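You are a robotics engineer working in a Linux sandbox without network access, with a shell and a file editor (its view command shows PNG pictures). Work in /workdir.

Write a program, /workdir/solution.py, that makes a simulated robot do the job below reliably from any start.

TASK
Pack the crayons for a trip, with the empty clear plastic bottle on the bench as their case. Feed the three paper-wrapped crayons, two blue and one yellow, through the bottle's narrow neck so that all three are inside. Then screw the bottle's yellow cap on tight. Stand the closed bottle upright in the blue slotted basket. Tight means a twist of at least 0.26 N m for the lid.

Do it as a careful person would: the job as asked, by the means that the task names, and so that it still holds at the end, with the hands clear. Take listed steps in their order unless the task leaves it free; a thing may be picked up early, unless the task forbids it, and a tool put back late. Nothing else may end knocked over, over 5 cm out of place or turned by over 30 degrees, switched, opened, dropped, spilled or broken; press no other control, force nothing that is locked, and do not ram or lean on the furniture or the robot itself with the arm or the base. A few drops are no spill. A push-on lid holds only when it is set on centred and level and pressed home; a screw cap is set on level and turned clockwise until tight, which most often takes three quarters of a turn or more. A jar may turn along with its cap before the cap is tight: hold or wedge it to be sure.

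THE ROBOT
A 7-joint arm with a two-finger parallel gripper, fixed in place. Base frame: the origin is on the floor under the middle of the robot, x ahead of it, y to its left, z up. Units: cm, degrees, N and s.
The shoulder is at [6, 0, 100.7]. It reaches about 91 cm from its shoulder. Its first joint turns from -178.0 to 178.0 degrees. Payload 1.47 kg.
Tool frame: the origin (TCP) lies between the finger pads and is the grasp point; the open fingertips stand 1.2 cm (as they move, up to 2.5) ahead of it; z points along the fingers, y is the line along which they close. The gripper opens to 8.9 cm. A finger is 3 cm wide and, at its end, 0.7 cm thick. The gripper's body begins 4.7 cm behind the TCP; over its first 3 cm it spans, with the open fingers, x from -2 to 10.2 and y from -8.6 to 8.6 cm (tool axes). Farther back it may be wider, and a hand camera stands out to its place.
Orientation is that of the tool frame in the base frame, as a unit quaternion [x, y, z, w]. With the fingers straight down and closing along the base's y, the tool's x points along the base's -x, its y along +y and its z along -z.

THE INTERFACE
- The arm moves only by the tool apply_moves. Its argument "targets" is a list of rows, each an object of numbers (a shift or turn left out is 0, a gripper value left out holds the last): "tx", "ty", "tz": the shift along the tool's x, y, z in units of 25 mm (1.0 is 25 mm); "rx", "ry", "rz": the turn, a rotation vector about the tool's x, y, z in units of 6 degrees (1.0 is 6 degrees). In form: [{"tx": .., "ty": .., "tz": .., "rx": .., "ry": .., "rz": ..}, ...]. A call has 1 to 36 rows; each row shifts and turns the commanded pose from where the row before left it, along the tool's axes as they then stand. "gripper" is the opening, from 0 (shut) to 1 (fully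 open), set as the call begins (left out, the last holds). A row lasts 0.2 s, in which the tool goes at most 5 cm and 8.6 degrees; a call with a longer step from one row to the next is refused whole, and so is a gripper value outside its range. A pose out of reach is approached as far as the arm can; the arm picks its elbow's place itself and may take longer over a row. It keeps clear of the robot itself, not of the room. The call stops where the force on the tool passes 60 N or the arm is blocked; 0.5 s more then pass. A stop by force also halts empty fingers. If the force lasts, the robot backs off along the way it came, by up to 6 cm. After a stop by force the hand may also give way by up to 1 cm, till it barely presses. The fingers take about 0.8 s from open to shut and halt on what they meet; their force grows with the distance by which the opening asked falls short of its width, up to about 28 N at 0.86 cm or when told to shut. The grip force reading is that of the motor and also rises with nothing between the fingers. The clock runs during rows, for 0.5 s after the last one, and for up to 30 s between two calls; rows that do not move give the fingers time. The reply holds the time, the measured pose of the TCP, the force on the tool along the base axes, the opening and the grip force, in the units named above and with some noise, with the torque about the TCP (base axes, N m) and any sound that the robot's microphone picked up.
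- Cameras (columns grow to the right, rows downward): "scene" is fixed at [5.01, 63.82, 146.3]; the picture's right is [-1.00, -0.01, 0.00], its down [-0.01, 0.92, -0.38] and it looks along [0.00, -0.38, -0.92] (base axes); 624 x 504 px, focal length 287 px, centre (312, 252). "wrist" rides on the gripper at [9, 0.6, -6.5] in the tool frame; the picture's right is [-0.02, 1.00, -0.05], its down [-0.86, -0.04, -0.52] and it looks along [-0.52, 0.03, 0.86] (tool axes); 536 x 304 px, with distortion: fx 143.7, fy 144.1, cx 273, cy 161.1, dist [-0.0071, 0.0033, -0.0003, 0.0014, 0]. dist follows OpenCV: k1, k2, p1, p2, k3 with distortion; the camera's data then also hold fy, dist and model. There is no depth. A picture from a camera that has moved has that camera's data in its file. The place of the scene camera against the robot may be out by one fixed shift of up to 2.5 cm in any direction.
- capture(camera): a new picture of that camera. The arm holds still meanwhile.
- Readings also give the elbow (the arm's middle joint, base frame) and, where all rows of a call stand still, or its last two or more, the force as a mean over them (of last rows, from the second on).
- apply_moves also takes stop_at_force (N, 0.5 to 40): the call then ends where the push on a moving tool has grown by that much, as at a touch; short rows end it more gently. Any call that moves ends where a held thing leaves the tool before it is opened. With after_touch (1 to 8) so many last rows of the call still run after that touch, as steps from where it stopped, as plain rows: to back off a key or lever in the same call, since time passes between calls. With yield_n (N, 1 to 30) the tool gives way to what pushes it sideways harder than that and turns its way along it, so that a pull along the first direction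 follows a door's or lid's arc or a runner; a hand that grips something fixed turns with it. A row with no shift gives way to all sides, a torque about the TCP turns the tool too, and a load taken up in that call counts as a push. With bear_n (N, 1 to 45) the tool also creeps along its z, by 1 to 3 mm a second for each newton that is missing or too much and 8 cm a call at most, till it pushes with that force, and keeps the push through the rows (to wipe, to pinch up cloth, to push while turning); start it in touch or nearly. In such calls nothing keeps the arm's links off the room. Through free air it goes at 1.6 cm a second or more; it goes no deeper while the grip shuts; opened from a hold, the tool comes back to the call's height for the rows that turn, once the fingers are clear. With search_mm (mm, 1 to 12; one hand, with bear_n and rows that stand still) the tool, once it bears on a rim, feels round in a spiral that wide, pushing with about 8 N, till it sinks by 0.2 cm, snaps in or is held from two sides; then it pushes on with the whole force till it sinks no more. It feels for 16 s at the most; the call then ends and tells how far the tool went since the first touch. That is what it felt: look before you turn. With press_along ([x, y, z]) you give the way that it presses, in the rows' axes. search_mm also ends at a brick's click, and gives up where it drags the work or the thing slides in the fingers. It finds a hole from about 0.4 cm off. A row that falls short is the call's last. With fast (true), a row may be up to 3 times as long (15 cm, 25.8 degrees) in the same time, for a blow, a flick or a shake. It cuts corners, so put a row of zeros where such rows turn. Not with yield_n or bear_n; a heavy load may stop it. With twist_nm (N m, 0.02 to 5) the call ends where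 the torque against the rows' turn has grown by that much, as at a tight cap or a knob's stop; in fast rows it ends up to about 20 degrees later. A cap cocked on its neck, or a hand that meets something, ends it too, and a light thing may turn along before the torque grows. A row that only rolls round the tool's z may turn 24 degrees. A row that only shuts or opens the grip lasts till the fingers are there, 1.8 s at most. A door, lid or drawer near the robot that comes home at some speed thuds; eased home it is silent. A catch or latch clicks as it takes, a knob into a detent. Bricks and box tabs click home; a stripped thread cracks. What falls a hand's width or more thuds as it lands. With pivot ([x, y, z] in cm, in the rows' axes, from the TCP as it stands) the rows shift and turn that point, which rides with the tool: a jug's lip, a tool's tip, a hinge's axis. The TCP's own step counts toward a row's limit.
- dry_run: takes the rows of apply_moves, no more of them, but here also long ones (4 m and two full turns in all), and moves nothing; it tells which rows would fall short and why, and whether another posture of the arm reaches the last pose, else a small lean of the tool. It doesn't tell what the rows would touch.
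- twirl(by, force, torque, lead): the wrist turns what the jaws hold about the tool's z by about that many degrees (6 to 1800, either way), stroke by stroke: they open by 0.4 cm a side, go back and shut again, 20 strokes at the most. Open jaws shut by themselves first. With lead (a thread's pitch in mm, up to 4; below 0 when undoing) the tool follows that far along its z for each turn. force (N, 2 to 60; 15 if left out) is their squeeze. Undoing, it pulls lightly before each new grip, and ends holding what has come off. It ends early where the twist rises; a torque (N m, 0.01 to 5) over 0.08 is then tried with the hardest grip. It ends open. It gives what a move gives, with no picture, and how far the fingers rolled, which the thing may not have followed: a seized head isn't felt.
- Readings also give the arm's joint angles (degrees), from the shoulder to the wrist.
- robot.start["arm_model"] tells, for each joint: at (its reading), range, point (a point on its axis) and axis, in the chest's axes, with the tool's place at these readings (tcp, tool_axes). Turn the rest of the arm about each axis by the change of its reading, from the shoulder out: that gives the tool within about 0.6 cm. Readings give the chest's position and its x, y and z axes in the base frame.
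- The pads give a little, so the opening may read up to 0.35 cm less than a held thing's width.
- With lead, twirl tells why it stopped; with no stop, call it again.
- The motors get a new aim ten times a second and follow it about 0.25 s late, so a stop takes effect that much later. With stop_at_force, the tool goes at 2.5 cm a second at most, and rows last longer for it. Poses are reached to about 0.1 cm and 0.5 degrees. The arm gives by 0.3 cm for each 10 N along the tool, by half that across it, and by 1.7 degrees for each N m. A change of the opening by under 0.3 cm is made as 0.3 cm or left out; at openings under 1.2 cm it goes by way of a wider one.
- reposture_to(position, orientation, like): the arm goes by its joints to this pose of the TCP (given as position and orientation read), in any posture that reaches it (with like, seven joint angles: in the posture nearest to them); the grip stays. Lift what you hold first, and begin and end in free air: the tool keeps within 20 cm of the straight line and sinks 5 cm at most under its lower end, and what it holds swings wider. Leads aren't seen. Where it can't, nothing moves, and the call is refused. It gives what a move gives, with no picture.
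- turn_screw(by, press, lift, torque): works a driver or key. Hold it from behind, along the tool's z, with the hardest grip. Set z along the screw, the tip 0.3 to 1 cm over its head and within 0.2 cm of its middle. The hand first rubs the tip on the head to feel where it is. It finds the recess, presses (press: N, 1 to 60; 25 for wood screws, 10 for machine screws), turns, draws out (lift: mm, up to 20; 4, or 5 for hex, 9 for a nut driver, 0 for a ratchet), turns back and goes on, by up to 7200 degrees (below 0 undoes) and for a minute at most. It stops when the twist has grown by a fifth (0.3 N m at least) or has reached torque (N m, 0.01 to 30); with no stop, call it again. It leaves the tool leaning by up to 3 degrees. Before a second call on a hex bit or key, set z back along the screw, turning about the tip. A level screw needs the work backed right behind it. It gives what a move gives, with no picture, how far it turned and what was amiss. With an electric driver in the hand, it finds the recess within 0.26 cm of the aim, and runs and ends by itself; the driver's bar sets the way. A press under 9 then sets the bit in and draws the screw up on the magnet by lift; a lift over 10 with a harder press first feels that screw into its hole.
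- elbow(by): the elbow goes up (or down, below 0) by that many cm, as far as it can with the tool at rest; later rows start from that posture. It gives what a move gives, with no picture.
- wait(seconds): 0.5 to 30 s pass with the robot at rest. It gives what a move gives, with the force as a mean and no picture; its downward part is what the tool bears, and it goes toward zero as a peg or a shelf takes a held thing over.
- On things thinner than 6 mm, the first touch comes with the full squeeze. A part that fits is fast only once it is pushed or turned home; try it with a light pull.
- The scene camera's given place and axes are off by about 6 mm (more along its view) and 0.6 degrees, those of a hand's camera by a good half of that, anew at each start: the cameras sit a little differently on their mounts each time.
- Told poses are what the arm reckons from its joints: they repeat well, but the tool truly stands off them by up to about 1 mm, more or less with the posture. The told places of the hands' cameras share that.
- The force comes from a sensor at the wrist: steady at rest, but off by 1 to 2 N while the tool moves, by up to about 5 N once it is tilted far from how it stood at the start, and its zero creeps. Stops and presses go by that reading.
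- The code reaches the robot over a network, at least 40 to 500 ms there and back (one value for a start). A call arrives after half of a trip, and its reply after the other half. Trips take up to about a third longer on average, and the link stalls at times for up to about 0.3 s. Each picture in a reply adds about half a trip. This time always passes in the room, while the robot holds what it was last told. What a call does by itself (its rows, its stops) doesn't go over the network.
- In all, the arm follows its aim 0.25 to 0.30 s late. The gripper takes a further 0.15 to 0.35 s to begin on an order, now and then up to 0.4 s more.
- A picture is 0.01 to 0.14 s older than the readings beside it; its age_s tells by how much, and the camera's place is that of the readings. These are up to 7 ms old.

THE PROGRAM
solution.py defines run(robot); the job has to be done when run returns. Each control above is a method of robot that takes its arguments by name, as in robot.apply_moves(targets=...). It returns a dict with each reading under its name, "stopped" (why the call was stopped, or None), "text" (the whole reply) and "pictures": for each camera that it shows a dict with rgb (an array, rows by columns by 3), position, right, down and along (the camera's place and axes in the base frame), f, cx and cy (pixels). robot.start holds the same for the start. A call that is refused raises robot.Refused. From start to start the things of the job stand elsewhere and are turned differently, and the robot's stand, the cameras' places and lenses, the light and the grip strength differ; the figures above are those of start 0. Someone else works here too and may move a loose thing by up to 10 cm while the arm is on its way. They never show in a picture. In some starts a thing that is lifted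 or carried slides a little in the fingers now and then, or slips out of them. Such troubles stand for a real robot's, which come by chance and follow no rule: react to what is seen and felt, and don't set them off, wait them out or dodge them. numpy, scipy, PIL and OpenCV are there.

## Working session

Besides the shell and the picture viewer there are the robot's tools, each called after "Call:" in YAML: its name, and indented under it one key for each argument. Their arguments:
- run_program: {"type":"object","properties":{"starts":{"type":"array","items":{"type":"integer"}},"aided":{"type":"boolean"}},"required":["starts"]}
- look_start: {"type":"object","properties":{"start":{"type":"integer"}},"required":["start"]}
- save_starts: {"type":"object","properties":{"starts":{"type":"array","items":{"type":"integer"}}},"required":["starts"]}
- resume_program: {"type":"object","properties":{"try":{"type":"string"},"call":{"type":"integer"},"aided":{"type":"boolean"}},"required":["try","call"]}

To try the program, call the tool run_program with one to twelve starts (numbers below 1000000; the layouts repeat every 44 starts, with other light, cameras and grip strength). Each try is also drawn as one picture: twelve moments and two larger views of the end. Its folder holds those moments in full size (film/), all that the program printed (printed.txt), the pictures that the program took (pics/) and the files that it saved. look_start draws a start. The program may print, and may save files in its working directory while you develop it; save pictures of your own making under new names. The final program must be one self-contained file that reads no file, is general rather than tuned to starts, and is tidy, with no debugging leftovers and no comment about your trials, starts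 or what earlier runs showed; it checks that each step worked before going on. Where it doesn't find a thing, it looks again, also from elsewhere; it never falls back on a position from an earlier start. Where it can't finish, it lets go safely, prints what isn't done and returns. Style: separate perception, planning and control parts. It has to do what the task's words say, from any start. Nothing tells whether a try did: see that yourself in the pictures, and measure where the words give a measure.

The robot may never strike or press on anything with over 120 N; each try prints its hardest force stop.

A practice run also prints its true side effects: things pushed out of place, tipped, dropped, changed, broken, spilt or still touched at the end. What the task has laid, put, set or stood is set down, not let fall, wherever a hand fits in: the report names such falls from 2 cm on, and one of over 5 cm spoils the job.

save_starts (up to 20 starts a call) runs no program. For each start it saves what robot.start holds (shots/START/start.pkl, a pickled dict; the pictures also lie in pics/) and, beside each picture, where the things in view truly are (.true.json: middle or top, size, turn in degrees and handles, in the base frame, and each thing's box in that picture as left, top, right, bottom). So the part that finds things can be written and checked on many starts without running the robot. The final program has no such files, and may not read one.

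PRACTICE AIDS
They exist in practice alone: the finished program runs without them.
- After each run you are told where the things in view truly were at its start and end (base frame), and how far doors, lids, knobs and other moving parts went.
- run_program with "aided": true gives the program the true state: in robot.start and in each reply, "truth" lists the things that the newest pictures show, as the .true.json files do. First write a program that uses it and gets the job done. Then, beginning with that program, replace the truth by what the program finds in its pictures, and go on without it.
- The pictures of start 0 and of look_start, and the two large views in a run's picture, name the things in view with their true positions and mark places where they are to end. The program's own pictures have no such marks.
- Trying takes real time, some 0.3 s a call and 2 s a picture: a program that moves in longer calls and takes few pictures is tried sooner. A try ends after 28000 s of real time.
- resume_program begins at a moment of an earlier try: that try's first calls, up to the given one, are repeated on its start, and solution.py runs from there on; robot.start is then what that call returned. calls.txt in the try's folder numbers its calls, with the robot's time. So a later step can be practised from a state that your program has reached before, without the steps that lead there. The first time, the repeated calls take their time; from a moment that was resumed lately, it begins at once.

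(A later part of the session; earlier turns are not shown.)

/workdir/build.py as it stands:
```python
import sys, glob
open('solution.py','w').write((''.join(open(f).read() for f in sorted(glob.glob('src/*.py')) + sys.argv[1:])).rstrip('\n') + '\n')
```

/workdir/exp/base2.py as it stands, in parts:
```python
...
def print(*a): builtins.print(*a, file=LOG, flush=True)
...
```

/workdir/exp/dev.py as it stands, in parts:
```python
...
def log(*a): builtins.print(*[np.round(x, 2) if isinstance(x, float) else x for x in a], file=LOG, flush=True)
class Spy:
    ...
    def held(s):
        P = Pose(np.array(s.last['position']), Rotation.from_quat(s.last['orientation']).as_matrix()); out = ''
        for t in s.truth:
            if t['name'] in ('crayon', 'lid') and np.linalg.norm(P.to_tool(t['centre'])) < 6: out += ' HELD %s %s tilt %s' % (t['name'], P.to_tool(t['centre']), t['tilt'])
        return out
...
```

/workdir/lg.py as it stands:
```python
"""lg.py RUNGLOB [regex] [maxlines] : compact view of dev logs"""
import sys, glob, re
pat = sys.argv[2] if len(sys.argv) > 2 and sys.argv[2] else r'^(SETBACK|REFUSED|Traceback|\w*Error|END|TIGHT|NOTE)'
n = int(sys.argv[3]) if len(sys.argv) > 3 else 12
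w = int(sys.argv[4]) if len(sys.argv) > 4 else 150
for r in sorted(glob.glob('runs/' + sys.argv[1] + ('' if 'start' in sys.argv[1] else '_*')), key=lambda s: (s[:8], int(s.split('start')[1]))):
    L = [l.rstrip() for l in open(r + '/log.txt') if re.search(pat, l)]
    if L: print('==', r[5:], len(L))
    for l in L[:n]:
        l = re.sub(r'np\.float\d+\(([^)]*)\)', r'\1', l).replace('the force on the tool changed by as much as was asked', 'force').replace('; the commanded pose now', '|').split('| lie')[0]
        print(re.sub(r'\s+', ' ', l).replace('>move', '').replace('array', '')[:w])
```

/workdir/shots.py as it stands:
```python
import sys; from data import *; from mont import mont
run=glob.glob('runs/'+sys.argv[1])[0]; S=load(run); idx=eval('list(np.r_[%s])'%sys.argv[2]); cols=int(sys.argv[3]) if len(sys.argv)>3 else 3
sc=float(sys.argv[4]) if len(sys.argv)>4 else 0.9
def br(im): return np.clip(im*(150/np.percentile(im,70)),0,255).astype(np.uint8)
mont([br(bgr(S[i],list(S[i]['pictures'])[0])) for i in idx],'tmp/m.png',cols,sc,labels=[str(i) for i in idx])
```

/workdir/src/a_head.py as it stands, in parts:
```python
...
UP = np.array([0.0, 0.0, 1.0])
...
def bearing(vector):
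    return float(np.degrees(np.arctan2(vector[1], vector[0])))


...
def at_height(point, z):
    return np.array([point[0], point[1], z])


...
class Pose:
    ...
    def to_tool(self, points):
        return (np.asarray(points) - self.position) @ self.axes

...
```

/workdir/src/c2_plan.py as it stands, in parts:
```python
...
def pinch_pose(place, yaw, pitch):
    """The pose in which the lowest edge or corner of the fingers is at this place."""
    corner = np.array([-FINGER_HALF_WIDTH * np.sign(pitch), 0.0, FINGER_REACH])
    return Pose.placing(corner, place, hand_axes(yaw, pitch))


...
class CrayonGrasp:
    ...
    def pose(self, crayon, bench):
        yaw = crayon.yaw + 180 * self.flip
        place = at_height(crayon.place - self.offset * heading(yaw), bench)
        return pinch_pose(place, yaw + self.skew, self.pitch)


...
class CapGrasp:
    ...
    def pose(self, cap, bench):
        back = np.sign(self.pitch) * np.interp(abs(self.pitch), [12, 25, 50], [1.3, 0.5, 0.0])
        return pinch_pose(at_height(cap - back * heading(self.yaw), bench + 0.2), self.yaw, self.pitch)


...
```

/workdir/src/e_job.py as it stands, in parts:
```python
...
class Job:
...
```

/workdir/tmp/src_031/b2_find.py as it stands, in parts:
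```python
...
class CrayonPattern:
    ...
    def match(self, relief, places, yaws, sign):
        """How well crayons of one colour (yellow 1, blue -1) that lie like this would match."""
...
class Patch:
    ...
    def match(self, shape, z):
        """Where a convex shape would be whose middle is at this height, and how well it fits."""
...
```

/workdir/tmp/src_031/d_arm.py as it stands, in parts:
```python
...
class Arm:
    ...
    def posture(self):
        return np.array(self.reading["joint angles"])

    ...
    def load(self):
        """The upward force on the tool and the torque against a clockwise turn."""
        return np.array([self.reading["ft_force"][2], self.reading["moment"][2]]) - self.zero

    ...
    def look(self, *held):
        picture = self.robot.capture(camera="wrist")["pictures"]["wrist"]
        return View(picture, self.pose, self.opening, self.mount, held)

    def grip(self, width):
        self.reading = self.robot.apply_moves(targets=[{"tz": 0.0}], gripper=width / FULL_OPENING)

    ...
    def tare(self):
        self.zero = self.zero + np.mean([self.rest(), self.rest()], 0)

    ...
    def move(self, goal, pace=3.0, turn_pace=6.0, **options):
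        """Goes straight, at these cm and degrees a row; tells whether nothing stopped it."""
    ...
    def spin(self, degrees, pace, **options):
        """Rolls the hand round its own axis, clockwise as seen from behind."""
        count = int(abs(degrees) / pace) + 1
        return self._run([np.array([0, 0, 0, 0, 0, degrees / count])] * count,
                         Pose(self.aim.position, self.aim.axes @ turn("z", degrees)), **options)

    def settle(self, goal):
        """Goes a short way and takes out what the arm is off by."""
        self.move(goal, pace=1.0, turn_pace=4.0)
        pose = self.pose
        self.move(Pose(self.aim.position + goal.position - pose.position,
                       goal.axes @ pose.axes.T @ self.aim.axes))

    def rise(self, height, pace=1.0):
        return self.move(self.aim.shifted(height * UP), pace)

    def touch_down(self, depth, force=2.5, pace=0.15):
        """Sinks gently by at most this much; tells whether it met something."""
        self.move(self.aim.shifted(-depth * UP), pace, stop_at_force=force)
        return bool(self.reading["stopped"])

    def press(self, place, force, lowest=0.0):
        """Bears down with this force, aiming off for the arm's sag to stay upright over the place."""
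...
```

Call:
run_program:
  starts: [1,4]
  aided: true

```text
start 1: the program ran to its end; ended at 415 s after 305 calls; force stops 0; side effects: none; picture: runs/035_start1/film.png
truly, at the start (base frame, cm): crayon middle [16.5, 40.0, 75.7], turned 126.0 degrees; crayon middle [4.9, 55.4, 75.7], turned -87.0 degrees; crayon middle [39.2, 46.1, 75.7], turned 13.0 degrees; water bottle middle [38.1, 34.0, 86.0], turned 140.0 degrees
truly, at the end (base frame, cm): crayon middle [57.6, 39.2, 80.5], turned 118.0 degrees; bottle top [59.2, 39.9, 76.1], turned 11.0 degrees; crayon middle [58.3, 38.5, 80.7], turned -163.0 degrees; crayon middle [58.7, 40.2, 80.0], turned -123.0 degrees; water bottle middle [59.2, 39.9, 86.4], turned 11.0 degrees; lid middle [59.2, 39.9, 96.7], turned -107.0 degrees; waste basket middle [59.0, 39.6, 85.9], turned 51.0 degrees; paper ball middle [43.3, 53.0, 77.5], turned 11.0 degrees; orange peel middle [76.6, 41.0, 75.9], turned -164.0 degrees; orange peel middle [58.9, 61.5, 76.0], turned 70.0 degrees
Done; the cap took a twist of at least 0.38 N m.

start 4: the program ran to its end; ended at 955 s after 840 calls; force stops 0; side effects: bottle tipped; bottle was dropped, not set down; picture: runs/035_start4/film.png
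truly, at the start (base frame, cm): crayon middle [19.4, 36.9, 76.7], turned 147.0 degrees; bottle top [29.5, 52.4, 76.7], turned 93.0 degrees; crayon middle [17.0, 52.8, 76.7], turned 41.0 degrees; crayon middle [6.9, 66.6, 76.7], turned 31.0 degrees; water bottle middle [29.5, 52.4, 86.9], turned 93.0 degrees; blue waste basket top [54.7, 41.0, 76.7], turned 52.0 degrees
truly, at the end (base frame, cm): blue waste basket top [54.7, 41.0, 76.7], turned 52.0 degrees
Giving up: the bottle isn't to be seen.
Not done: the closed bottle isn't seen to stand in the basket.
```

```bash
cd /workdir; python3 lg.py 035 "^(SETBACK|REFUSED|Trace|\w*Error|END|TIGHT|NOTE|TWIST|RIM|SUNK|DOWN|TOP|cpu)" 40 130
```

```text
== 035_start1 19
RIM -0.01
SUNK 0.63
DOWN 1.04
TWIST 16.0 0.38 True False [16.8 0.04] -0.04 3.17
TWIST 16.0 0.38 True False [14.5 0.07] -0.06 3.17
TWIST 24.0 0.38 True False [24.3 0.09] -0.06 3.17
TWIST 24.0 0.38 True False [24.2 0.09] -0.06 3.17
TWIST 32.0 0.38 True False [31.8 0.11] -0.08 3.17
TWIST 32.0 0.38 True False [31.7 0.11] -0.09 3.12
TWIST 40.0 0.38 True False [39.3 0.15] -0.25 3.12
TWIST 40.0 0.38 True False [38.4 0.17] -0.26 3.12
TWIST 48.0 0.38 False False [41.3 0.01] -0.77 3.12
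TWIST 48.0 0.38 False False [43.4 -0.01] -1.1 3.12
TOP -0.08
TWIST 57.0 0.38 True True [3.35 0.01] 0.0 0.0
TWIST 57.0 0.38 True True [3.85 0. ] 0.01 0.0
TIGHT 0.38
END [] True 0.38 True 0
cpu 14.75
== 035_start4 33
SETBACK the crayon slipped | None
RIM -0.45
SUNK 0.65
DOWN 1.0
TWIST 16.0 0.38 True False [16.1 0.06] -0.02 3.17
TWIST 16.0 0.38 True False [16.2 0.07] 0.01 3.17
TWIST 24.0 0.38 True False [23.8 0.1] -0.03 3.17
TWIST 24.0 0.38 True False [22.9 0.09] -0.03 3.17
TWIST 32.0 0.38 True False [31.8 0.13] -0.03 3.17
TWIST 32.0 0.38 True False [32.1 0.13] -0.03 3.17
TWIST 40.0 0.38 True False [38.9 0.19] -0.05 3.17
TWIST 40.0 0.38 True False [40.6 0.2] -0.05 3.17
TWIST 48.0 0.38 True False [47.5 0.18] -0.06 3.17
TWIST 48.0 0.38 True True [3.1 0.01] -0.03 3.17
TWIST 56.0 0.38 True True [3.7 0.02] -0.01 3.17
TWIST 56.0 0.38 True True [3.7 0.03] -0.01 3.17
TIGHT 0.38
SETBACK the bottle isn't where it was | None
SETBACK the bottle isn't to be seen | None
SETBACK the bottle isn't to be seen | None
SETBACK the bottle isn't to be seen | None
SETBACK the bottle isn't to be seen | None
SETBACK the bottle isn't to be seen | None
SETBACK the bottle isn't to be seen | None
SETBACK the bottle isn't to be seen | None
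SETBACK the bottle isn't to be seen | None
SETBACK the bottle isn't to be seen | None
SETBACK the bottle isn't to be seen | None
SETBACK the bottle isn't to be seen | None
SETBACK the bottle isn't to be seen | None
SETBACK the bottle isn't to be seen | None
END [] True 0.38 False 15
cpu 62.3
```

```bash
cd /workdir && grep -B8 -A9 "^TIGHT" runs/035_start4/log.txt | cut -c1-150; python3 - <<'EOF'
import pickle
S=pickle.load(open('runs/035_start4/shots.pkl','rb'))
for i,s in enumerate(S):
    if 'survey' not in s['tag'] and i>45 and i<80: print(i,s['tag'][-30:],[(t['name'],t['centre'],t['tilt']) for t in s['truth'] if t['name'] in('lid','water bottle')])
EOF
```

```text
306 408.4 bear_and_turn>press>move [20.82 44.32 99.84] F [-1.2  3.5 43.7] Mz -0.01 op 3.17  
307 409.6 bear_and_turn>press>move [20.84 44.28 99.83] F [-1.6  3.8 55.3] Mz -0.02 op 3.17  
308 410.8 tighten>bear_and_turn>spin [20.96 44.39 99.86] F [-0.4  0.   3.3] Mz 0.02 op 3.17  stopped in row 3: the torque grew by the amount asked; th
TWIST 56.0 0.38 True True [3.7  0.03] -0.01 3.17
309 411.6 bear_and_turn>press>move [20.75 44.33 99.85] F [-0.3 -0.5  1.6] Mz 0.01 op 3.17  
310 417.3 set_cap_on>tighten>release>grip [20.74 44.32 99.83] F [-0.6 -0.2  0.4] Mz 0.0 op 3.29  
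311 418.5 set_cap_on>tighten>release>grip [20.73 44.32 99.8 ] F [-0.7 -0.2 -0.4] Mz 0.0 op 4.68  
312 419.5 tighten>rise>move [ 20.74  44.29 101.82] F [-0.2  0.  -0.8] Mz -0.01 op 4.6  
TIGHT 0.38
PLAN the bottle CapGrasp(yaw=71.54048289804211, pitch=0.0) 0.13
313 421.0 approach>withdraw>move [ 20.68  44.24 105.7 ] F [-0.8  0.2 -0.8] Mz 0.0 op 4.6  
314 421.9 approach>withdraw>move [ 20.6   44.2  108.48] F [-0.3 -0.1 -0.7] Mz 0.0 op 4.6  
315 423.1 pick_bottle>reach_neck>approach>grip [ 20.57  44.22 108.59] F [-0.6 -0.1 -0.4] Mz -0.01 op 5.59  
316 424.9 reach_neck>approach>go_to>swing [ 20.81  44.35 108.45] F [-0.4 -0.1 -0.5] Mz 0.0 op 5.59 q[ 65  -2   5 100   0  82   0] 
317 426.0 follow><genexpr>>move [ 20.8   44.39 104.38] F [-0.6 -0.1  0. ] Mz 0.0 op 5.59  
318    shot 81 pick_bottle>reach_neck>sight_bottle>look  HELD lid [ 0.07 -1.39  2.58] tilt 7
SETBACK the bottle isn't where it was | None
319    shot 82 look  HELD lid [ 0.07 -1.39  2.58] tilt 7
46 pick_crayon>look [('water bottle', [29.5, 52.4, 86.9], 0), ('lid', [39.0, 45.0, 76.9], 0)]
47 pick_crayon>take>look [('water bottle', [29.5, 52.4, 86.9], 0), ('lid', [39.0, 45.0, 76.9], 0)]
48 feed_crayon>sight_bottle>look [('water bottle', [29.5, 52.4, 86.9], 0), ('lid', [39.0, 45.0, 76.9], 0)]
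49 feed_crayon>look [('water bottle', [29.5, 52.4, 86.9], 0), ('lid', [39.0, 45.0, 76.9], 0)]
50 feed_crayon>look [('water bottle', [29.5, 52.4, 86.9], 0), ('lid', [39.0, 45.0, 76.9], 0)]
51 pick_crayon>look [('water bottle', [29.5, 52.4, 86.9], 0), ('lid', [39.0, 45.0, 76.9], 0)]
52 pick_crayon>take>look [('water bottle', [29.5, 52.4, 86.9], 0), ('lid', [39.0, 45.0, 76.9], 0)]
53 feed_crayon>sight_bottle>look [('water bottle', [29.5, 52.4, 86.9], 0), ('lid', [39.0, 45.0, 76.9], 0)]
54 feed_crayon>look [('water bottle', [29.5, 52.4, 86.9], 0), ('lid', [39.0, 45.0, 76.9], 0)]
55 feed_crayon>look [('water bottle', [29.5, 52.4, 86.9], 0), ('lid', [39.0, 45.0, 76.9], 0)]
75 e>reach_neck>sight_bottle>look [('water bottle', [29.5, 52.4, 86.9], 0), ('lid', [39.0, 45.0, 76.9], 0)]
76 pick_bottle>take>look [('water bottle', [29.5, 52.4, 86.9], 0), ('lid', [39.0, 45.0, 76.9], 0)]
77 lay_down>sight_bottle>look [('water bottle', [20.7, 44.3, 86.9], 0), ('lid', [39.0, 45.0, 76.9], 0)]
78 pick_cap>look [('water bottle', [20.7, 44.3, 86.9], 0), ('lid', [39.0, 45.0, 76.9], 0)]
79 pick_cap>take>look [('water bottle', [20.7, 44.3, 86.9], 0), ('lid', [39.0, 45.0, 76.9], 0)]
```

```bash
cd /workdir && grep -A14 "^319 " runs/035_start4/log.txt | cut -c1-190; sed -n '308,324p' runs/035_start4/calls.txt | cut -c1-200; python3 shots.py 035_start4 80,81,82,83 2 1.5
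```

```text
319    shot 82 look  HELD lid [ 0.07 -1.39  2.58] tilt 7
SCENE 76.28 [54.74 41.12] ring None cap None [(45.0, -7.4, 106, 'y', 0.57), (12.3, 81.5, 158, 'y', 0.56), (67.1, 20.0, 48, 'y', 0.55), (58.3, 2.6, 138, 'y', 0.53)]
SETBACK the bottle isn't to be seen | None
360    shot 102 look 
SCENE 76.28 [54.78 41.11] ring None cap None [(14.8, 99.8, 162, 'y', 0.57), (58.1, 3.4, 172, 'y', 0.56), (81.7, 22.9, 253, 'y', 0.55), (0.1, 88.6, 332, 'y', 0.54)]
SETBACK the bottle isn't to be seen | None
400    shot 122 look 
SCENE 76.28 [54.75 41.17] ring None cap None [(-7.9, 54.4, 320, 'b', 0.57), (58.7, 5.9, 198, 'y', 0.55), (83.7, 27.5, 248, 'y', 0.55), (81.0, 35.4, 50, 'y', 0.54)]
SETBACK the bottle isn't to be seen | None
440    shot 142 look 
SCENE 76.28 [54.71 41.25] ring None cap None [(44.9, -7.5, 107, 'y', 0.56), (79.6, 23.4, 230, 'y', 0.55), (66.1, 5.1, 230, 'b', 0.55), (56.3, -36.9, 110, 'y', 0.55)]
SETBACK the bottle isn't to be seen | None
480    shot 162 look 
SCENE 76.28 [54.76 41.2 ] ring None cap None [(58.0, 3.5, 172, 'y', 0.57), (83.9, 28.3, 75, 'y', 0.55), (70.8, 23.9, 50, 'y', 0.55), (51.4, -35.4, 101, 'y', 0.53)]
SETBACK the bottle isn't to be seen | None
308 410.8 s apply_moves
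309 411.6 s apply_moves
310 417.3 s apply_moves
311 418.5 s apply_moves
312 419.5 s apply_moves
313 421.0 s apply_moves
314 421.9 s apply_moves
315 423.1 s apply_moves
316 424.9 s reposture_to
317 426.0 s apply_moves
318 426.1 s capture
319 426.3 s capture
320 427.4 s apply_moves
321 428.8 s apply_moves
322 430.9 s reposture_to
323 431.0 s capture
324 433.2 s reposture_to
```

View /workdir/tmp/m.png

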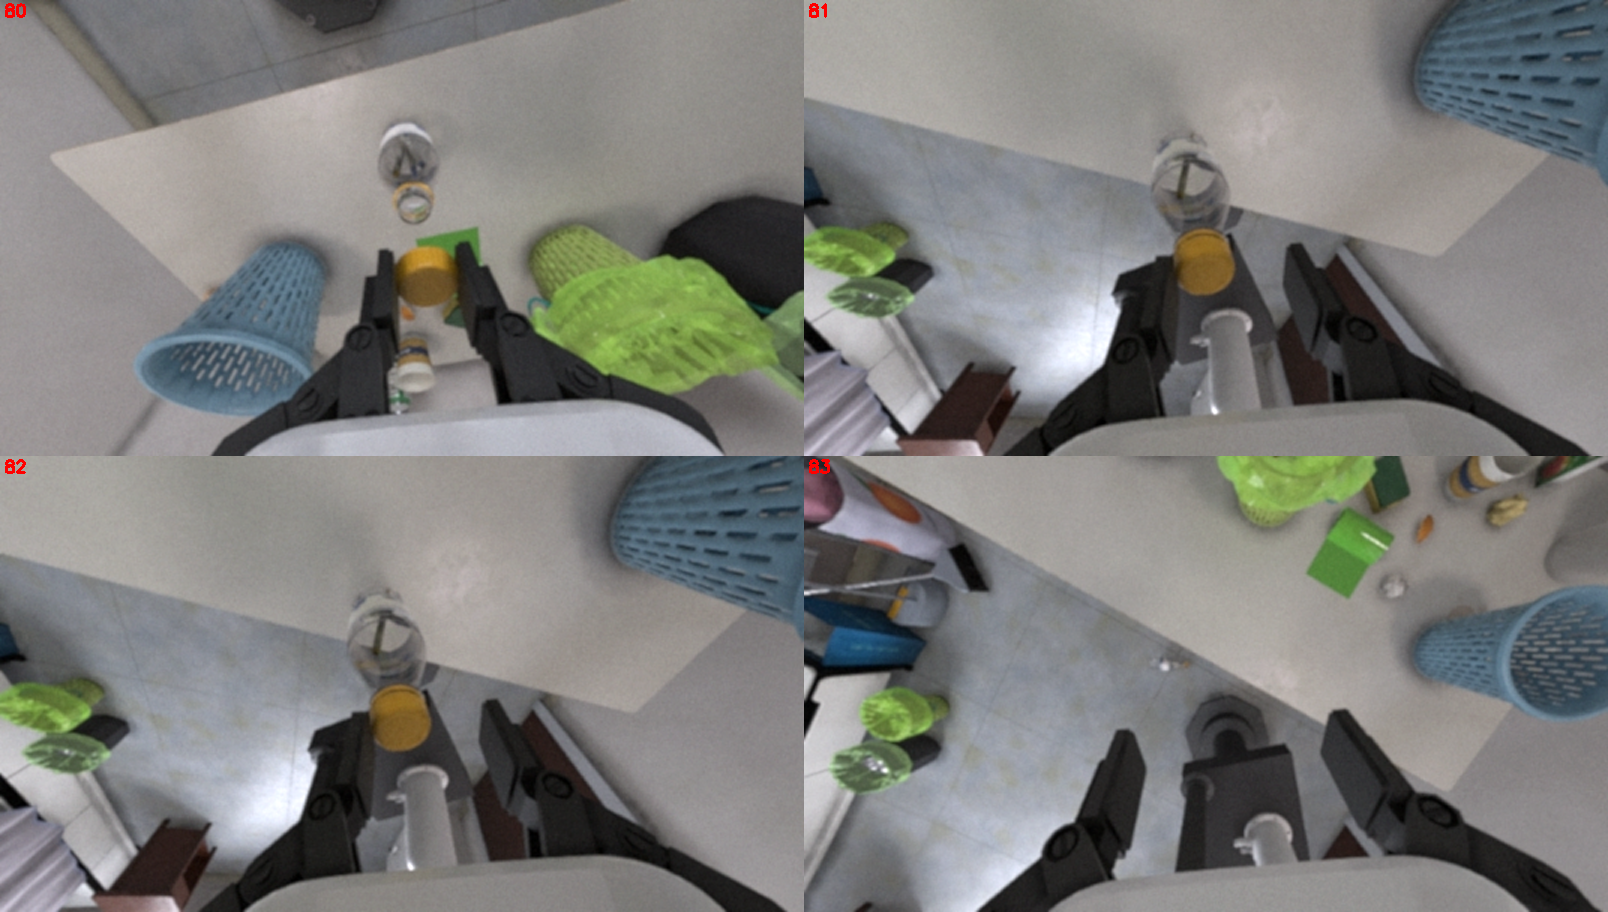

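```bash
cd /workdir && python3 - <<'EOF'
import glob,re
for f in sorted(glob.glob('runs/03[145]_*/log.txt')):
    L=[l for l in open(f) if re.match(r' *\d+ [\d.]+ ',l)]
    out=[]
    for i,l in enumerate(L[:-1]):
        if 'release>grip' in l and 'release>grip' not in L[i-1]:
            op=lambda x: x.split(' op ')[1].split()[0]
            out.append('%s:%.1fs %s>%s>%s'%(l.split()[2].split('>')[-3][:4] if l.split()[2].count('>')>1 else '',float(l.split()[1])-float(L[i-1].split()[1]),op(L[i-1]),op(l),op(L[i+1])))
    print(f[5:15],out)
EOF
python3 - <<'EOF'
import pickle,cv2,numpy as np
S=pickle.load(open('/workdir/runs/035_start4/shots.pkl','rb'))
im=np.asarray(S[81]['pictures']['wrist']['rgb'])[120:280,170:400,::-1].astype(float)
im=(255*(im/255)**0.55).astype(np.uint8)
cv2.imwrite('/workdir/tmp/m.png',cv2.resize(im,None,fx=5,fy=5,interpolation=cv2.INTER_CUBIC))
print([t for t in S[81]['truth'] if t['name'] in('lid','water bottle')])
EOF
```

```text
031_start0 ['lay_:1.1s 2.52>2.9>4.65', 'lay_:1.7s 3.11>3.57>4.55', 'set_:1.3s 3.11>3.53>4.65', 'tigh:1.4s 3.11>3.53>4.65', 'stow:1.7s 3.11>3.53>6.12']
031_start1 []
031_start3 ['lay_:1.1s 3.17>3.55>4.56', 'set_:1.6s 3.12>3.53>4.61', 'tigh:1.3s 3.12>3.53>4.61', 'stow:1.6s 3.12>3.53>6.12']
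031_start4 ['lay_:1.4s 0.79>1.2>4.6', 'lay_:1.5s 2.59>3.0>4.6']
031_start6 ['lay_:1.5s 2.6>3.0>4.6', 'set_:1.2s 3.12>3.52>4.65', 'tigh:1.2s 3.15>3.55>4.55', 'stow:1.8s 3.12>3.52>6.12']
031_start7 ['lay_:1.6s 2.61>3.0>4.59', 'set_:1.4s 3.14>3.56>4.55', 'tigh:1.2s 3.14>3.53>4.65', 'stow:1.4s 3.14>3.53>6.11']
034_start6 ['regr:1.3s 3.15>3.55>4.55', 'regr:1.2s 3.15>3.55>4.55', 'regr:1.2s 3.15>3.55>4.55', ':1.3s 3.12>3.52>4.65']
035_start1 ['lay_:1.2s 3.12>3.51>4.63', 'run_:1.5s 3.17>3.56>4.55', 'run_:1.5s 3.17>3.56>4.55', 'tigh:1.2s 3.12>3.51>4.6', 'stow:1.6s 3.17>3.51>6.11']
035_start4 ['lay_:1.2s 2.59>3.0>4.6', 'run_:1.2s 3.12>3.52>4.63', 'run_:1.6s 3.17>3.52>4.63', 'tigh:5.7s 3.17>3.29>4.68']
[{'name': 'water bottle', 'centre': [18.3, 45.2, 91.5], 'size': [6.4, 6.4, 21.3], 'yaw': 15.0, 'tilt': 7, 'foot_top_z': [80.4, 102.6]}, {'name': 'lid', 'centre': [19.5, 44.9, 101.8], 'size': [3.2, 3.2, 1.3], 'yaw': 111.0, 'tilt': 7, 'foot_top_z': [100.9, 102.7]}]
```

View /workdir/tmp/m.png

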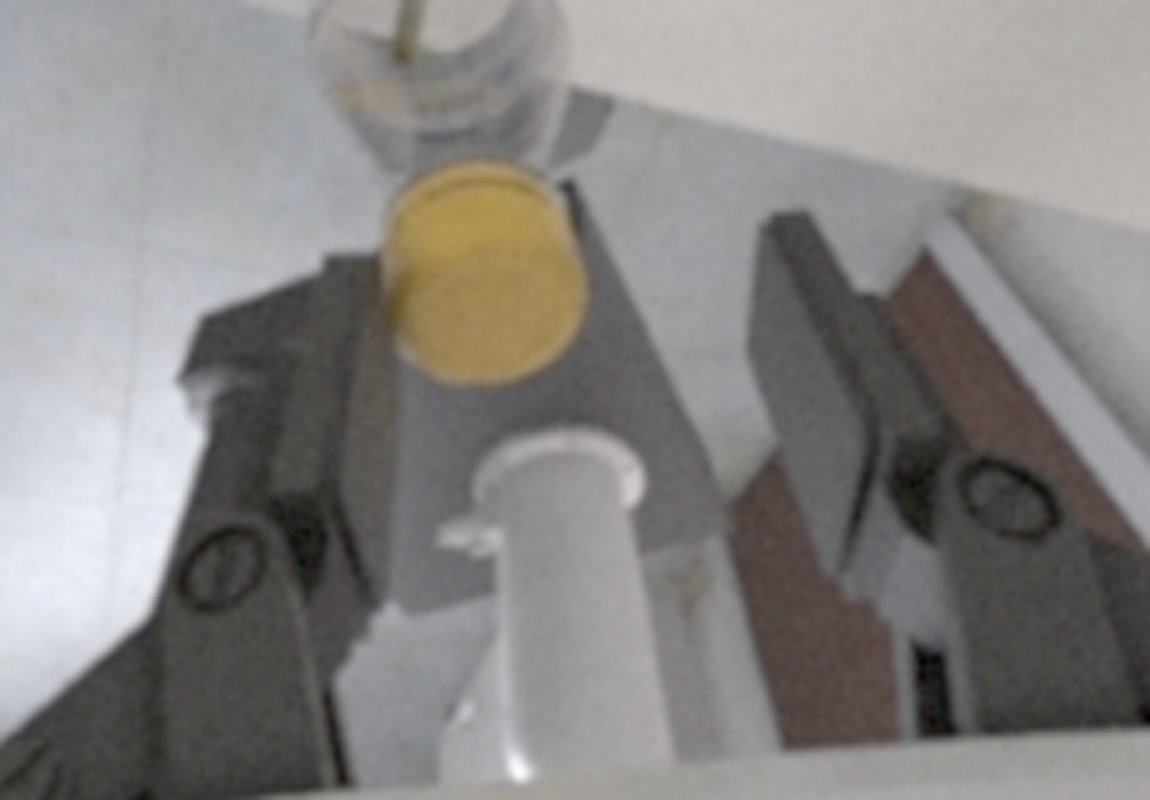

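```bash
cd /workdir && cat > exp/stick.py <<'EOF'

def _run(robot):
    job = Job(robot); arm = job.arm; axis = arm.pose.position
    def T(tag):
        arm.look(); log('NOTE', tag, arm.reading['time'], arm.opening, arm.reading['gripper_force'], np.array(arm.reading['ft_force']), np.array(arm.reading['moment']), SPY.held(), [t['yaw'] for t in SPY.truth if t['name'] == 'lid'])
    T('start')
    arm.grip(3.57); T('open a bit'); log('NOTE', arm.reading['text'][-300:].replace('\n', '|'))
    arm.grip(4.6); T('open')
    arm.grip(0); T('shut')
    arm.grip(3.57); T('open a bit')
    arm.grip(4.6); T('open')
    arm.rise(-0.3, 0.1); T('down')
    arm.rise(0.3, 0.1); T('up')
    arm.spin(20, 5); T('spin')
    arm.rise(1.0, 0.3); T('up')
EOF
python3 build.py exp/dev.py exp/stick.py
```

```text
(no output)
```

Call:
resume_program:
  try: "035_start4"
  call: 309
  aided: true

```text
start 4: the program ran to its end; ended at 427 s after 19 calls; force stops 0; side effects: bottle/cap is still touched; picture: runs/036_start4/film.png
truly, at the start (base frame, cm): crayon middle [19.4, 36.9, 76.7], turned 147.0 degrees; bottle top [29.5, 52.4, 76.7], turned 93.0 degrees; crayon middle [17.0, 52.8, 76.7], turned 41.0 degrees; crayon middle [6.9, 66.6, 76.7], turned 31.0 degrees; water bottle middle [29.5, 52.4, 86.9], turned 93.0 degrees; blue waste basket top [54.7, 41.0, 76.7], turned 52.0 degrees
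truly, at the end (base frame, cm): crayon middle [20.9, 46.1, 81.9], turned -98.0 degrees; bottle top [20.7, 47.4, 77.7], turned -56.0 degrees; crayon middle [19.8, 47.1, 82.1], turned -18.0 degrees; crayon middle [21.0, 47.2, 81.6], turned 120.0 degrees; water bottle middle [20.7, 46.2, 87.9], turned -56.0 degrees; blue waste basket top [54.7, 41.0, 76.7], turned 52.0 degrees; lid middle [20.7, 45.1, 98.2], turned 40.0 degrees; paper ball middle [44.5, 58.1, 78.4], turned 7.0 degrees; waste basket middle [54.7, 41.0, 86.8], turned 52.0 degrees; outer folded bag strip middle [37.1, 69.3, 77.5], its own corners [[25.6, 65.2, 76.3], [34.8, 57.4, 76.3], [41.7, 65.5, 76.3], [32.6, 73.3, 76.3]], 37% lying open; bin bag roll middle [38.4, 70.8, 78.2], turned -41.0 degrees; inner folded bag strip middle [38.4, 70.8, 77.9], its own corners [[32.7, 73.4, 76.3], [41.8, 65.6, 76.3], [43.2, 67.2, 76.4], [34.1, 75.0, 76.4]], 15% lying open; green basket's bag middle [20.2, 83.6, 90.1]; green basket's bag drawstring middle [20.3, 84.5, 90.4]; waste basket middle [20.3, 83.6, 86.8], turned 49.0 degrees; orange peel middle [20.3, 83.5, 84.3], turned 120.0 degrees
```

```bash
cd /workdir; python3 lg.py 036 "^[A-Z]" 60 200
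```

```text
== 036_start4 11
NOTE start 411.6 3.17 28.2 [-0.3 -0.5 1.6] [-0.09 -0.18 0.01] HELD lid [-0.06 0.02 2.54] tilt 0 [59.0]
NOTE open a bit 413.4 3.29 0.0 [-0.6 -0.1 0.4] [ 0.03 -0.1 0. ] HELD lid [-0.01 0.02 2.52] tilt 0 [59.0]
NOTE ment: [0.03, -0.1, 0.0]|opening: 3.29|gripper_force: 0.0|joint angles: [43.2, -1.8, 28.1, 113.6, 0.8, 68.0, 51.3]|elbow: [6.99, 4.31, 130.1]|joints allow a turn about the tool's z of: [120.0, -22
NOTE open 414.8 4.72 0.0 [-0.7 -0.2 -0.6] [ 0.04 -0.11 0. ] HELD lid [ 0.02 -0.08 2.19] tilt 0 [59.0]
NOTE shut 417.2 3.17 27.2 [-0.4 -0.1 2.1] [-0.02 -0.09 0. ] HELD lid [-0.01 0.02 2.55] tilt 0 [59.0]
NOTE open a bit 418.8 3.55 0.1 [-0.6 0.1 0.9] [ 0.03 -0.05 -0.01] HELD lid [-0.01 -0.29 2.59] tilt 1 [59.0]
NOTE open 420.2 4.56 0.1 [-0.7 -0.3 -0.5] [ 0.03 -0.11 0. ] HELD lid [-0.05 -0.78 2.48] tilt 1 [59.0]
NOTE down 421.6 4.6 0.4 [-1. 0.5 3.1] [ 0.06 -0.06 0. ] HELD lid [-0.04 -0.84 2.47] tilt 1 [59.0]
NOTE up 423.0 4.56 0.1 [-0.6 0. 0.7] [ 0.03 -0.1 0. ] HELD lid [-0.04 -0.85 2.49] tilt 1 [59.0]
NOTE spin 424.8 4.56 0.2 [-0.5 -0.3 -0.1] [ 0.04 -0.08 0. ] HELD lid [-0.03 -0.82 2.55] tilt 2 [40.0]
NOTE up 426.4 4.56 0.0 [-0.7 0.1 -0.6] [-0.01 -0.11 -0.01] HELD lid [-0.01 -0.84 2.72] tilt 9 [39.0]
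```

```bash
cd /workdir && cat > exp/stick.py <<'EOF'

def _run(robot):
    job = Job(robot); arm = job.arm; axis = arm.pose.position
    top = at_height(axis, axis[2] - 2.5 + 0.62)
    def lid():
        arm.look(); t = [t for t in SPY.truth if t['name'] == 'lid'][0]; b = [t for t in SPY.truth if t['name'] == 'water bottle'][0]
        return arm.pose.to_tool(t['centre']), t['tilt'], (t['yaw'] - b['yaw']) % 360
    def T(tag): log('NOTE', tag, arm.opening, arm.reading['gripper_force'], np.array(arm.reading['ft_force']), *lid())
    arm.grip(3.57); T('open a bit')
    for _ in range(4):
        arm.rise(-0.5, 0.1); T('down')
        if arm.pose.position[2] < axis[2] - 0.8: break
    arm.move(arm.pose); arm.grip(4.6); T('open')
    if abs(lid()[0][1]) > 0.4: return
    yaw = bearing(top - job.shoulder) + 140
    for depth in (1.5, 1.5, 1.5, 1.0, 0.65, 0.65, 0.65):
        arm.settle(pinch_pose(top - depth * UP, yaw, 0)); arm.tare(); arm.grip(0); z = arm.pose.position[2]; out = []
        for P in (24, 40, 48, 56, 56):
            ok = arm.press(top, P, z - 0.5)
            if ok: arm.spin(20, 3.0, twist_nm=0.38)
            out.append('%d%s%s %.2f' % (P, '' if ok else '?', '!' if arm.twisted else '', arm.pose.position[2] - z))
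            if not ok: break
        arm.press(top, 2); arm.grip(3.57); o = arm.opening; arm.grip(4.6); T('%s %s %s' % (depth, out, o))
        if abs(lid()[0][1]) > 0.4 or o < 3.4: return
    arm.settle(pinch_pose(top - 1.5 * UP, yaw, 0)); arm.grip(3.5); arm.touch_down(2.5, 2.0); log('NOTE shoulder', top[2] - arm.pose.position[2] + 2.5)
    arm.rise(0.5); arm.grip(4.6); arm.rise(4)
EOF
python3 build.py exp/dev.py exp/stick.py
```

```text
(no output)
```

Call:
resume_program:
  try: "035_start4"
  call: 309
  aided: true

```text
start 4: the program ran to its end; ended at 484 s after 47 calls; force stops 0; side effects: the hand isn't clear of bottle/cap; picture: runs/037_start4/film.png
truly, at the start (base frame, cm): crayon middle [19.4, 36.9, 76.7], turned 147.0 degrees; bottle top [29.5, 52.4, 76.7], turned 93.0 degrees; crayon middle [17.0, 52.8, 76.7], turned 41.0 degrees; crayon middle [6.9, 66.6, 76.7], turned 31.0 degrees; water bottle middle [29.5, 52.4, 86.9], turned 93.0 degrees; blue waste basket top [54.7, 41.0, 76.7], turned 52.0 degrees
truly, at the end (base frame, cm): crayon middle [20.0, 46.2, 80.5], turned 28.0 degrees; crayon middle [19.5, 47.1, 80.6], turned -166.0 degrees; water bottle middle [19.8, 46.4, 86.9], turned 4.0 degrees; blue waste basket top [54.7, 41.0, 76.7], turned 52.0 degrees; lid middle [19.8, 46.3, 97.3], turned 100.0 degrees; paper ball middle [44.5, 58.1, 78.4], turned 7.0 degrees; outer folded bag strip middle [37.1, 69.3, 77.5], its own corners [[25.6, 65.2, 76.3], [34.8, 57.4, 76.3], [41.7, 65.5, 76.3], [32.6, 73.3, 76.3]], 37% lying open; waste basket middle [54.7, 41.0, 86.8], turned 52.0 degrees; bin bag roll middle [38.4, 70.8, 78.2], turned -41.0 degrees; inner folded bag strip middle [38.4, 70.8, 77.9],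 its own corners [[32.7, 73.4, 76.3], [41.8, 65.6, 76.3], [43.2, 67.2, 76.4], [34.1, 75.0, 76.4]], 15% lying open; green basket's bag middle [20.2, 83.6, 90.1]; waste basket middle [20.3, 83.6, 86.8], turned 49.0 degrees; green basket's bag drawstring middle [20.3, 84.5, 90.4]; orange peel middle [20.3, 83.5, 84.3], turned 120.0 degrees; wad of stained kitchen paper middle [20.4, 83.7, 80.2], turned 135.0 degrees; orange peel middle [53.1, 69.3, 76.9], turned 59.0 degrees
```

```bash
cd /workdir; python3 lg.py 037 "^[A-Z]" 60 200
```

```text
== 037_start4 7
NOTE open a bit 3.29 0.1 [-0.6 -0.2 0.4] [-0.04 0.01 2.52] 0 96.0
NOTE down 3.36 0.8 [-0.7 -0.3 7.8] [-0.03 -0.05 2.5 ] 0 96.0
NOTE down 3.44 3.2 [-0.9 -1.1 15.3] [-0.04 -0.12 2.47] 0 96.0
NOTE down 3.52 4.8 [-0.8 -1.5 21. ] [ 0.01 -0.09 2.45] 1 96.0
NOTE down 4.68 11.5 [-0.9 -1.7 24.2] [-0.05 -0.13 2.22] 1 96.0
NOTE open 4.72 0.1 [-0.6 0. -0.6] [-0.01 -0.03 2.14] 0 96.0
NOTE 1.5 ['24 -0.10', '40 -0.28', '48 -0.44', '56? -3.27'] 3.6 4.6 0.0 [-0.5 0.1 -0.3] [-1.07 0.23 -2.57] 4 97.0
```

```bash
cd /workdir && grep "regrip_cap>grip" runs/035_start4/log.txt runs/035_start1/log.txt | cut -c1-150; grep -A22 "TWIST 40.0 0.38 True False \[40.6" runs/035_start4/log.txt | cut -c1-130 | sed 's/bear_and_turn>//; s/tighten>//'
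```

```text
runs/035_start4/log.txt:255 332.7 set_cap_on>tighten>regrip_cap>grip [20.77 44.3  99.8 ] F [-0.5 -0.1 -0.3] Mz -0.01 op 3.17  
runs/035_start4/log.txt:272 356.4 set_cap_on>tighten>regrip_cap>grip [20.75 44.42 99.87] F [-0.6  0.3 -0.3] Mz -0.01 op 3.17  
runs/035_start1/log.txt:207 277.3 set_cap_on>tighten>regrip_cap>grip [37.97 34.06 98.94] F [ 0.  -0.3  0.2] Mz 0.0 op 3.17  
runs/035_start1/log.txt:226 302.5 set_cap_on>tighten>regrip_cap>grip [38.   33.94 98.87] F [ 0.2 -0.4  0.3] Mz -0.01 op 3.17  
TWIST 40.0 0.38 True False [40.6  0.2] -0.05 3.17
291 388.1 press>move [20.78 44.33 99.82] F [-1.6  0.2 47.4] Mz -0.01 op 3.17  
292 391.3 spin [20.77 44.31 99.81] F [-0.7  0.5 47.1] Mz 0.17 op 3.17  
TWIST 48.0 0.38 True False [47.5   0.18] -0.06 3.17
293 392.3 press>move [20.82 44.33 99.81] F [-1.7  1.  47.1] Mz 0.0 op 3.17  
294 393.9 spin [20.94 44.4  99.84] F [-0.1 -0.1  2.7] Mz 0.0 op 3.17  stopped in row 4: the torque grew by t
TWIST 48.0 0.38 True True [3.1  0.01] -0.03 3.17
295 394.9 press>move [20.81 44.44 99.85] F [ 0.3 -0.8  7.2] Mz 0.01 op 3.17  
296 396.0 press>move [20.86 44.31 99.82] F [ 1.  -0.4 11. ] Mz 0.01 op 3.17  
297 397.2 press>move [20.82 44.26 99.84] F [ 1.4 -0.7 19.7] Mz 0.01 op 3.17  
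298 398.5 press>move [20.73 44.35 99.83] F [ 2.1 -0.6 31.3] Mz 0.01 op 3.17  
299 399.9 press>move [20.71 44.34 99.82] F [ 1.4 -0.6 44.5] Mz 0.01 op 3.17  
300 401.1 press>move [20.73 44.34 99.81] F [ 1.  -1.3 54.9] Mz 0.01 op 3.17  
301 402.2 spin [20.78 44.48 99.86] F [-0.4 -0.3  3.3] Mz 0.01 op 3.17  stopped in row 3: the torque grew by 
TWIST 56.0 0.38 True True [3.7  0.02] -0.01 3.17
302 403.2 press>move [20.77 44.44 99.85] F [-0.2 -0.1  7.5] Mz 0.0 op 3.17  
303 404.3 press>move [20.85 44.33 99.85] F [-1.   0.8 11.4] Mz 0.0 op 3.17  
304 405.5 press>move [20.76 44.32 99.83] F [-0.9  2.  17.6] Mz -0.01 op 3.17  
305 406.9 press>move [20.86 44.32 99.86] F [-1.4  2.7 30.5] Mz 0.0 op 3.17  
306 408.4 press>move [20.82 44.32 99.84] F [-1.2  3.5 43.7] Mz -0.01 op 3.17  
307 409.6 press>move [20.84 44.28 99.83] F [-1.6  3.8 55.3] Mz -0.02 op 3.17  
308 410.8 spin [20.96 44.39 99.86] F [-0.4  0.   3.3] Mz 0.02 op 3.17  stopped in row 3: the torque grew by 
TWIST 56.0 0.38 True True [3.7  0.03] -0.01 3.17
```

```bash
cd /workdir && cat > exp/stick.py <<'EOF'

def _run(robot):
    job = Job(robot); arm = job.arm; axis = arm.pose.position
    top = at_height(axis, axis[2] - 2.5 + 0.62)
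    def lid():
        arm.look(); t = [t for t in SPY.truth if t['name'] == 'lid'][0]; b = [t for t in SPY.truth if t['name'] == 'water bottle'][0]
        return arm.pose.to_tool(t['centre']), t['tilt'], (t['yaw'] - b['yaw']) % 360, b['yaw']
    yaw = bearing(top - job.shoulder) + 140
    arm.grip(4.6)
    arm.settle(pinch_pose(top - 1.5 * UP, yaw, 0)); arm.grip(3.5); arm.touch_down(2.5, 2.0); log('NOTE shoulder', top[2] - arm.pose.position[2] + 2.5, arm.reading['stopped'])
    arm.rise(0.5); arm.grip(4.6)
    for depth, P, n in ((1.5, 32, 2), (1.5, 40, 2), (1.5, 48, 2), (1.0, 40, 2), (0.65, 32, 3), (0.65, 40, 3), (0.65, 48, 3), (0.65, 56, 3)):
      for _ in range(n):
        arm.settle(pinch_pose(top - depth * UP, yaw, 0)); arm.tare(); arm.grip(0); z = arm.pose.position[2]; out = []
        for _ in range(3):
            ok = arm.press(top, P, z - 0.5)
            if ok: arm.spin(20, 3.0, twist_nm=0.32)
            out.append('%s%s %.2f %.2f' % ('' if ok else '?', '!' if arm.twisted else '', arm.pose.position[2] - z, arm.opening))
            if not ok: break
        arm.press(top, 2); arm.grip(3.57); o = arm.opening; arm.grip(4.6); l = lid(); log('NOTE', depth, P, out, o, *l)
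        if abs(l[0][1]) > 0.4 or o < 3.4: return
    arm.rise(4)
EOF
python3 build.py exp/dev.py exp/stick.py
```

```text
(no output)
```

Call:
resume_program:
  try: "035_start4"
  call: 272
  aided: true

```text
start 4: the program ran to its end; ended at 394 s after 27 calls; force stops 0; side effects: bottle/cap is still touched; picture: runs/038_start4/film.png
truly, at the start (base frame, cm): crayon middle [19.4, 36.9, 76.7], turned 147.0 degrees; bottle top [29.5, 52.4, 76.7], turned 93.0 degrees; crayon middle [17.0, 52.8, 76.7], turned 41.0 degrees; crayon middle [6.9, 66.6, 76.7], turned 31.0 degrees; water bottle middle [29.5, 52.4, 86.9], turned 93.0 degrees; blue waste basket top [54.7, 41.0, 76.7], turned 52.0 degrees
truly, at the end (base frame, cm): crayon middle [21.4, 46.2, 80.8], turned 1.0 degrees; crayon middle [21.9, 45.5, 80.6], turned 93.0 degrees; crayon middle [20.8, 45.3, 80.6], turned -96.0 degrees; water bottle middle [21.1, 45.2, 87.0], turned 82.0 degrees; blue waste basket top [54.7, 41.0, 76.7], turned 52.0 degrees; lid middle [20.9, 45.0, 97.4], turned -166.0 degrees; paper ball middle [44.5, 58.1, 78.4], turned 7.0 degrees; waste basket middle [54.7, 41.0, 86.8], turned 52.0 degrees; outer folded bag strip middle [37.1, 69.3, 77.5], its own corners [[25.6, 65.2, 76.3], [34.8, 57.4, 76.3], [41.7, 65.5, 76.3], [32.6, 73.3, 76.3]], 37% lying open; bin bag roll middle [38.4, 70.8, 78.2], turned -41.0 degrees; inner folded bag strip middle [38.4, 70.8, 77.9], its own corners [[32.7, 73.4, 76.3], [41.8, 65.6, 76.3], [43.2, 67.2, 76.4], [34.1, 75.0, 76.4]], 15% lying open; green basket's bag middle [20.2, 83.6, 90.1]; waste basket middle [20.3, 83.6, 86.8], turned 49.0 degrees; green basket's bag drawstring middle [20.3, 84.5, 90.4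]; orange peel middle [20.3, 83.5, 84.3], turned 120.0 degrees; wad of stained kitchen paper middle [20.4, 83.7, 80.2], turned 135.0 degrees
```

```bash
cd /workdir; python3 lg.py 038 "^[A-Z]" 60 200
```

```text
== 038_start4 2
NOTE shoulder 3.9 stopped in row 14: force
NOTE 1.5 32 [' -0.11 3.19', ' -0.17 3.17', ' -0.22 3.17'] 3.55 [0.17 0.64 1.42] 2 112.0 82.0
```

```bash
cd /workdir && cat > exp/stick.py <<'EOF'

def _run(robot):
    job = Job(robot); arm = job.arm; axis = arm.pose.position
    top = at_height(axis, axis[2] - 2.5 + 0.62)
    def lid():
        arm.look(); t = [t for t in SPY.truth if t['name'] == 'lid'][0]; b = [t for t in SPY.truth if t['name'] == 'water bottle'][0]
        return arm.pose.to_tool(t['centre']), t['tilt'], 'rel', (t['yaw'] - b['yaw']) % 360, 'bottle', b['yaw']
    yaw = bearing(top - job.shoulder) + 140
    arm.grip(4.6); log('NOTE', *lid()); arm.rise(2); arm.grip(0)
    for Ps in ((8, 16, 24, 32, 40, 48, 57), (57, 57, 57), (57, 57, 57), (57, 57, 57)):
        arm.spin(-(arm.posture[6] + 140), 22.0)
        arm.settle(pinch_pose(top + 0.8 * UP, yaw, 0)); arm.tare(); arm.touch_down(1.4); z = arm.pose.position[2]
        for P in Ps:
            ok = arm.press(top, P, z - 0.5)
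            if ok: arm.spin(30, 3.0, twist_nm=0.38)
            log('NOTE', P, ok, arm.twisted, arm.load, arm.pose.position[2] - z, arm.opening, *lid())
        arm.press(top, 2); arm.rise(1.0, 0.3); log('NOTE up', *lid())
    arm.rise(4)
EOF
python3 build.py exp/dev.py exp/stick.py
```

```text
(no output)
```

Call:
resume_program:
  try: "035_start4"
  call: 272
  aided: true

```text
start 4: the program ran to its end; ended at 456 s after 113 calls; force stops 0; side effects: bottle/cap is still touched; picture: runs/039_start4/film.png
truly, at the start (base frame, cm): crayon middle [19.4, 36.9, 76.7], turned 147.0 degrees; bottle top [29.5, 52.4, 76.7], turned 93.0 degrees; crayon middle [17.0, 52.8, 76.7], turned 41.0 degrees; crayon middle [6.9, 66.6, 76.7], turned 31.0 degrees; water bottle middle [29.5, 52.4, 86.9], turned 93.0 degrees; blue waste basket top [54.7, 41.0, 76.7], turned 52.0 degrees
truly, at the end (base frame, cm): crayon middle [16.4, 49.3, 84.7], turned -64.0 degrees; crayon middle [17.9, 50.2, 84.7], turned 112.0 degrees; crayon middle [17.3, 49.7, 84.6], turned 111.0 degrees; water bottle middle [17.9, 48.6, 90.6], turned 133.0 degrees; blue waste basket top [54.7, 41.0, 76.7], turned 52.0 degrees; lid middle [21.0, 43.6, 99.1], turned -114.0 degrees; paper ball middle [44.5, 58.1, 78.4], turned 7.0 degrees; waste basket middle [54.7, 41.0, 86.8], turned 52.0 degrees; outer folded bag strip middle [37.1, 69.3, 77.5], its own corners [[25.6, 65.2, 76.3], [34.8, 57.4, 76.3], [41.7, 65.5, 76.3], [32.6, 73.3, 76.3]], 37% lying open; bin bag roll middle [38.4, 70.8, 78.2], turned -41.0 degrees; inner folded bag strip middle [38.4, 70.8, 77.9], its own corners [[32.7, 73.4, 76.3], [41.8, 65.6, 76.3], [43.2, 67.2, 76.4], [34.1, 75.0, 76.4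]], 15% lying open; green basket's bag middle [20.2, 83.6, 90.1]; green basket's bag drawstring middle [20.3, 84.5, 90.4]; waste basket middle [20.3, 83.6, 86.8], turned 49.0 degrees; orange peel middle [20.3, 83.5, 84.3], turned 120.0 degrees
```

```bash
cd /workdir; python3 lg.py 039 "^[A-Z]" 60 200
```

```text
== 039_start4 21
NOTE [0.21 0.7 2.43] 3 rel 120.0 bottle 131.0
NOTE 8 False False [0.4 0. ] -0.57 0.6 [ 0.13 -0.73 3.51] 38 rel 112.0 bottle 132.0
NOTE 16 False False [-0.2 0. ] -0.87 0.6 [ 0.18 -0.73 3.51] 38 rel 111.0 bottle 133.0
NOTE 24 False False [0.2 0. ] -1.2 0.6 [ 0.19 -0.73 3.48] 38 rel 111.0 bottle 133.0
NOTE 32 False False [0.2 0. ] -1.44 0.6 [ 0.15 -0.74 3.45] 38 rel 112.0 bottle 132.0
NOTE 40 False False [0.2 0. ] -1.78 0.6 [ 0.15 -0.76 3.5 ] 38 rel 111.0 bottle 133.0
NOTE 48 False False [0.3 0. ] -2.07 0.55 [ 0.17 -0.66 3.51] 39 rel 111.0 bottle 133.0
NOTE 57 False False [-0.1 0. ] -2.41 0.55 [ 0.15 -0.69 3.56] 41 rel 110.0 bottle 133.0
NOTE up [ 0.14 -0.7 3.65] 42 rel 110.0 bottle 133.0
NOTE 57 False False [ 0.3 -0.01] -0.52 0.43 [ 0.13 -0.74 3.59] 42 rel 110.0 bottle 132.0
NOTE 57 False False [-0.1 0. ] -0.86 0.43 [ 0.13 -0.66 3.55] 42 rel 110.0 bottle 132.0
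NOTE 57 False False [-0.1 0. ] -1.14 0.43 [ 0.18 -0.64 3.57] 42 rel 110.0 bottle 132.0
NOTE up [ 0.12 -0.67 3.64] 41 rel 110.0 bottle 131.0
NOTE 57 False False [0.1 0. ] -0.53 0.4 [ 0.16 -0.69 3.57] 41 rel 110.0 bottle 133.0
NOTE 57 False False [0.1 0. ] -0.93 0.4 [ 0.13 -0.7 3.57] 41 rel 110.0 bottle 133.0
NOTE 57 False False [0.3 0. ] -1.21 0.4 [ 0.17 -0.67 3.59] 41 rel 109.0 bottle 134.0
NOTE up [ 0.12 -0.68 3.55] 41 rel 110.0 bottle 133.0
NOTE 57 False False [0. 0.01] -0.52 0.36 [ 0.15 -0.74 3.56] 40 rel 110.0 bottle 134.0
NOTE 57 False False [0.3 0.01] -0.91 0.36 [ 0.12 -0.7 3.57] 40 rel 110.0 bottle 134.0
NOTE 57 False False [0. 0.01] -1.21 0.36 [ 0.19 -0.73 3.57] 40 rel 111.0 bottle 133.0
NOTE up [ 0.17 -0.71 3.59] 37 rel 112.0 bottle 133.0
```

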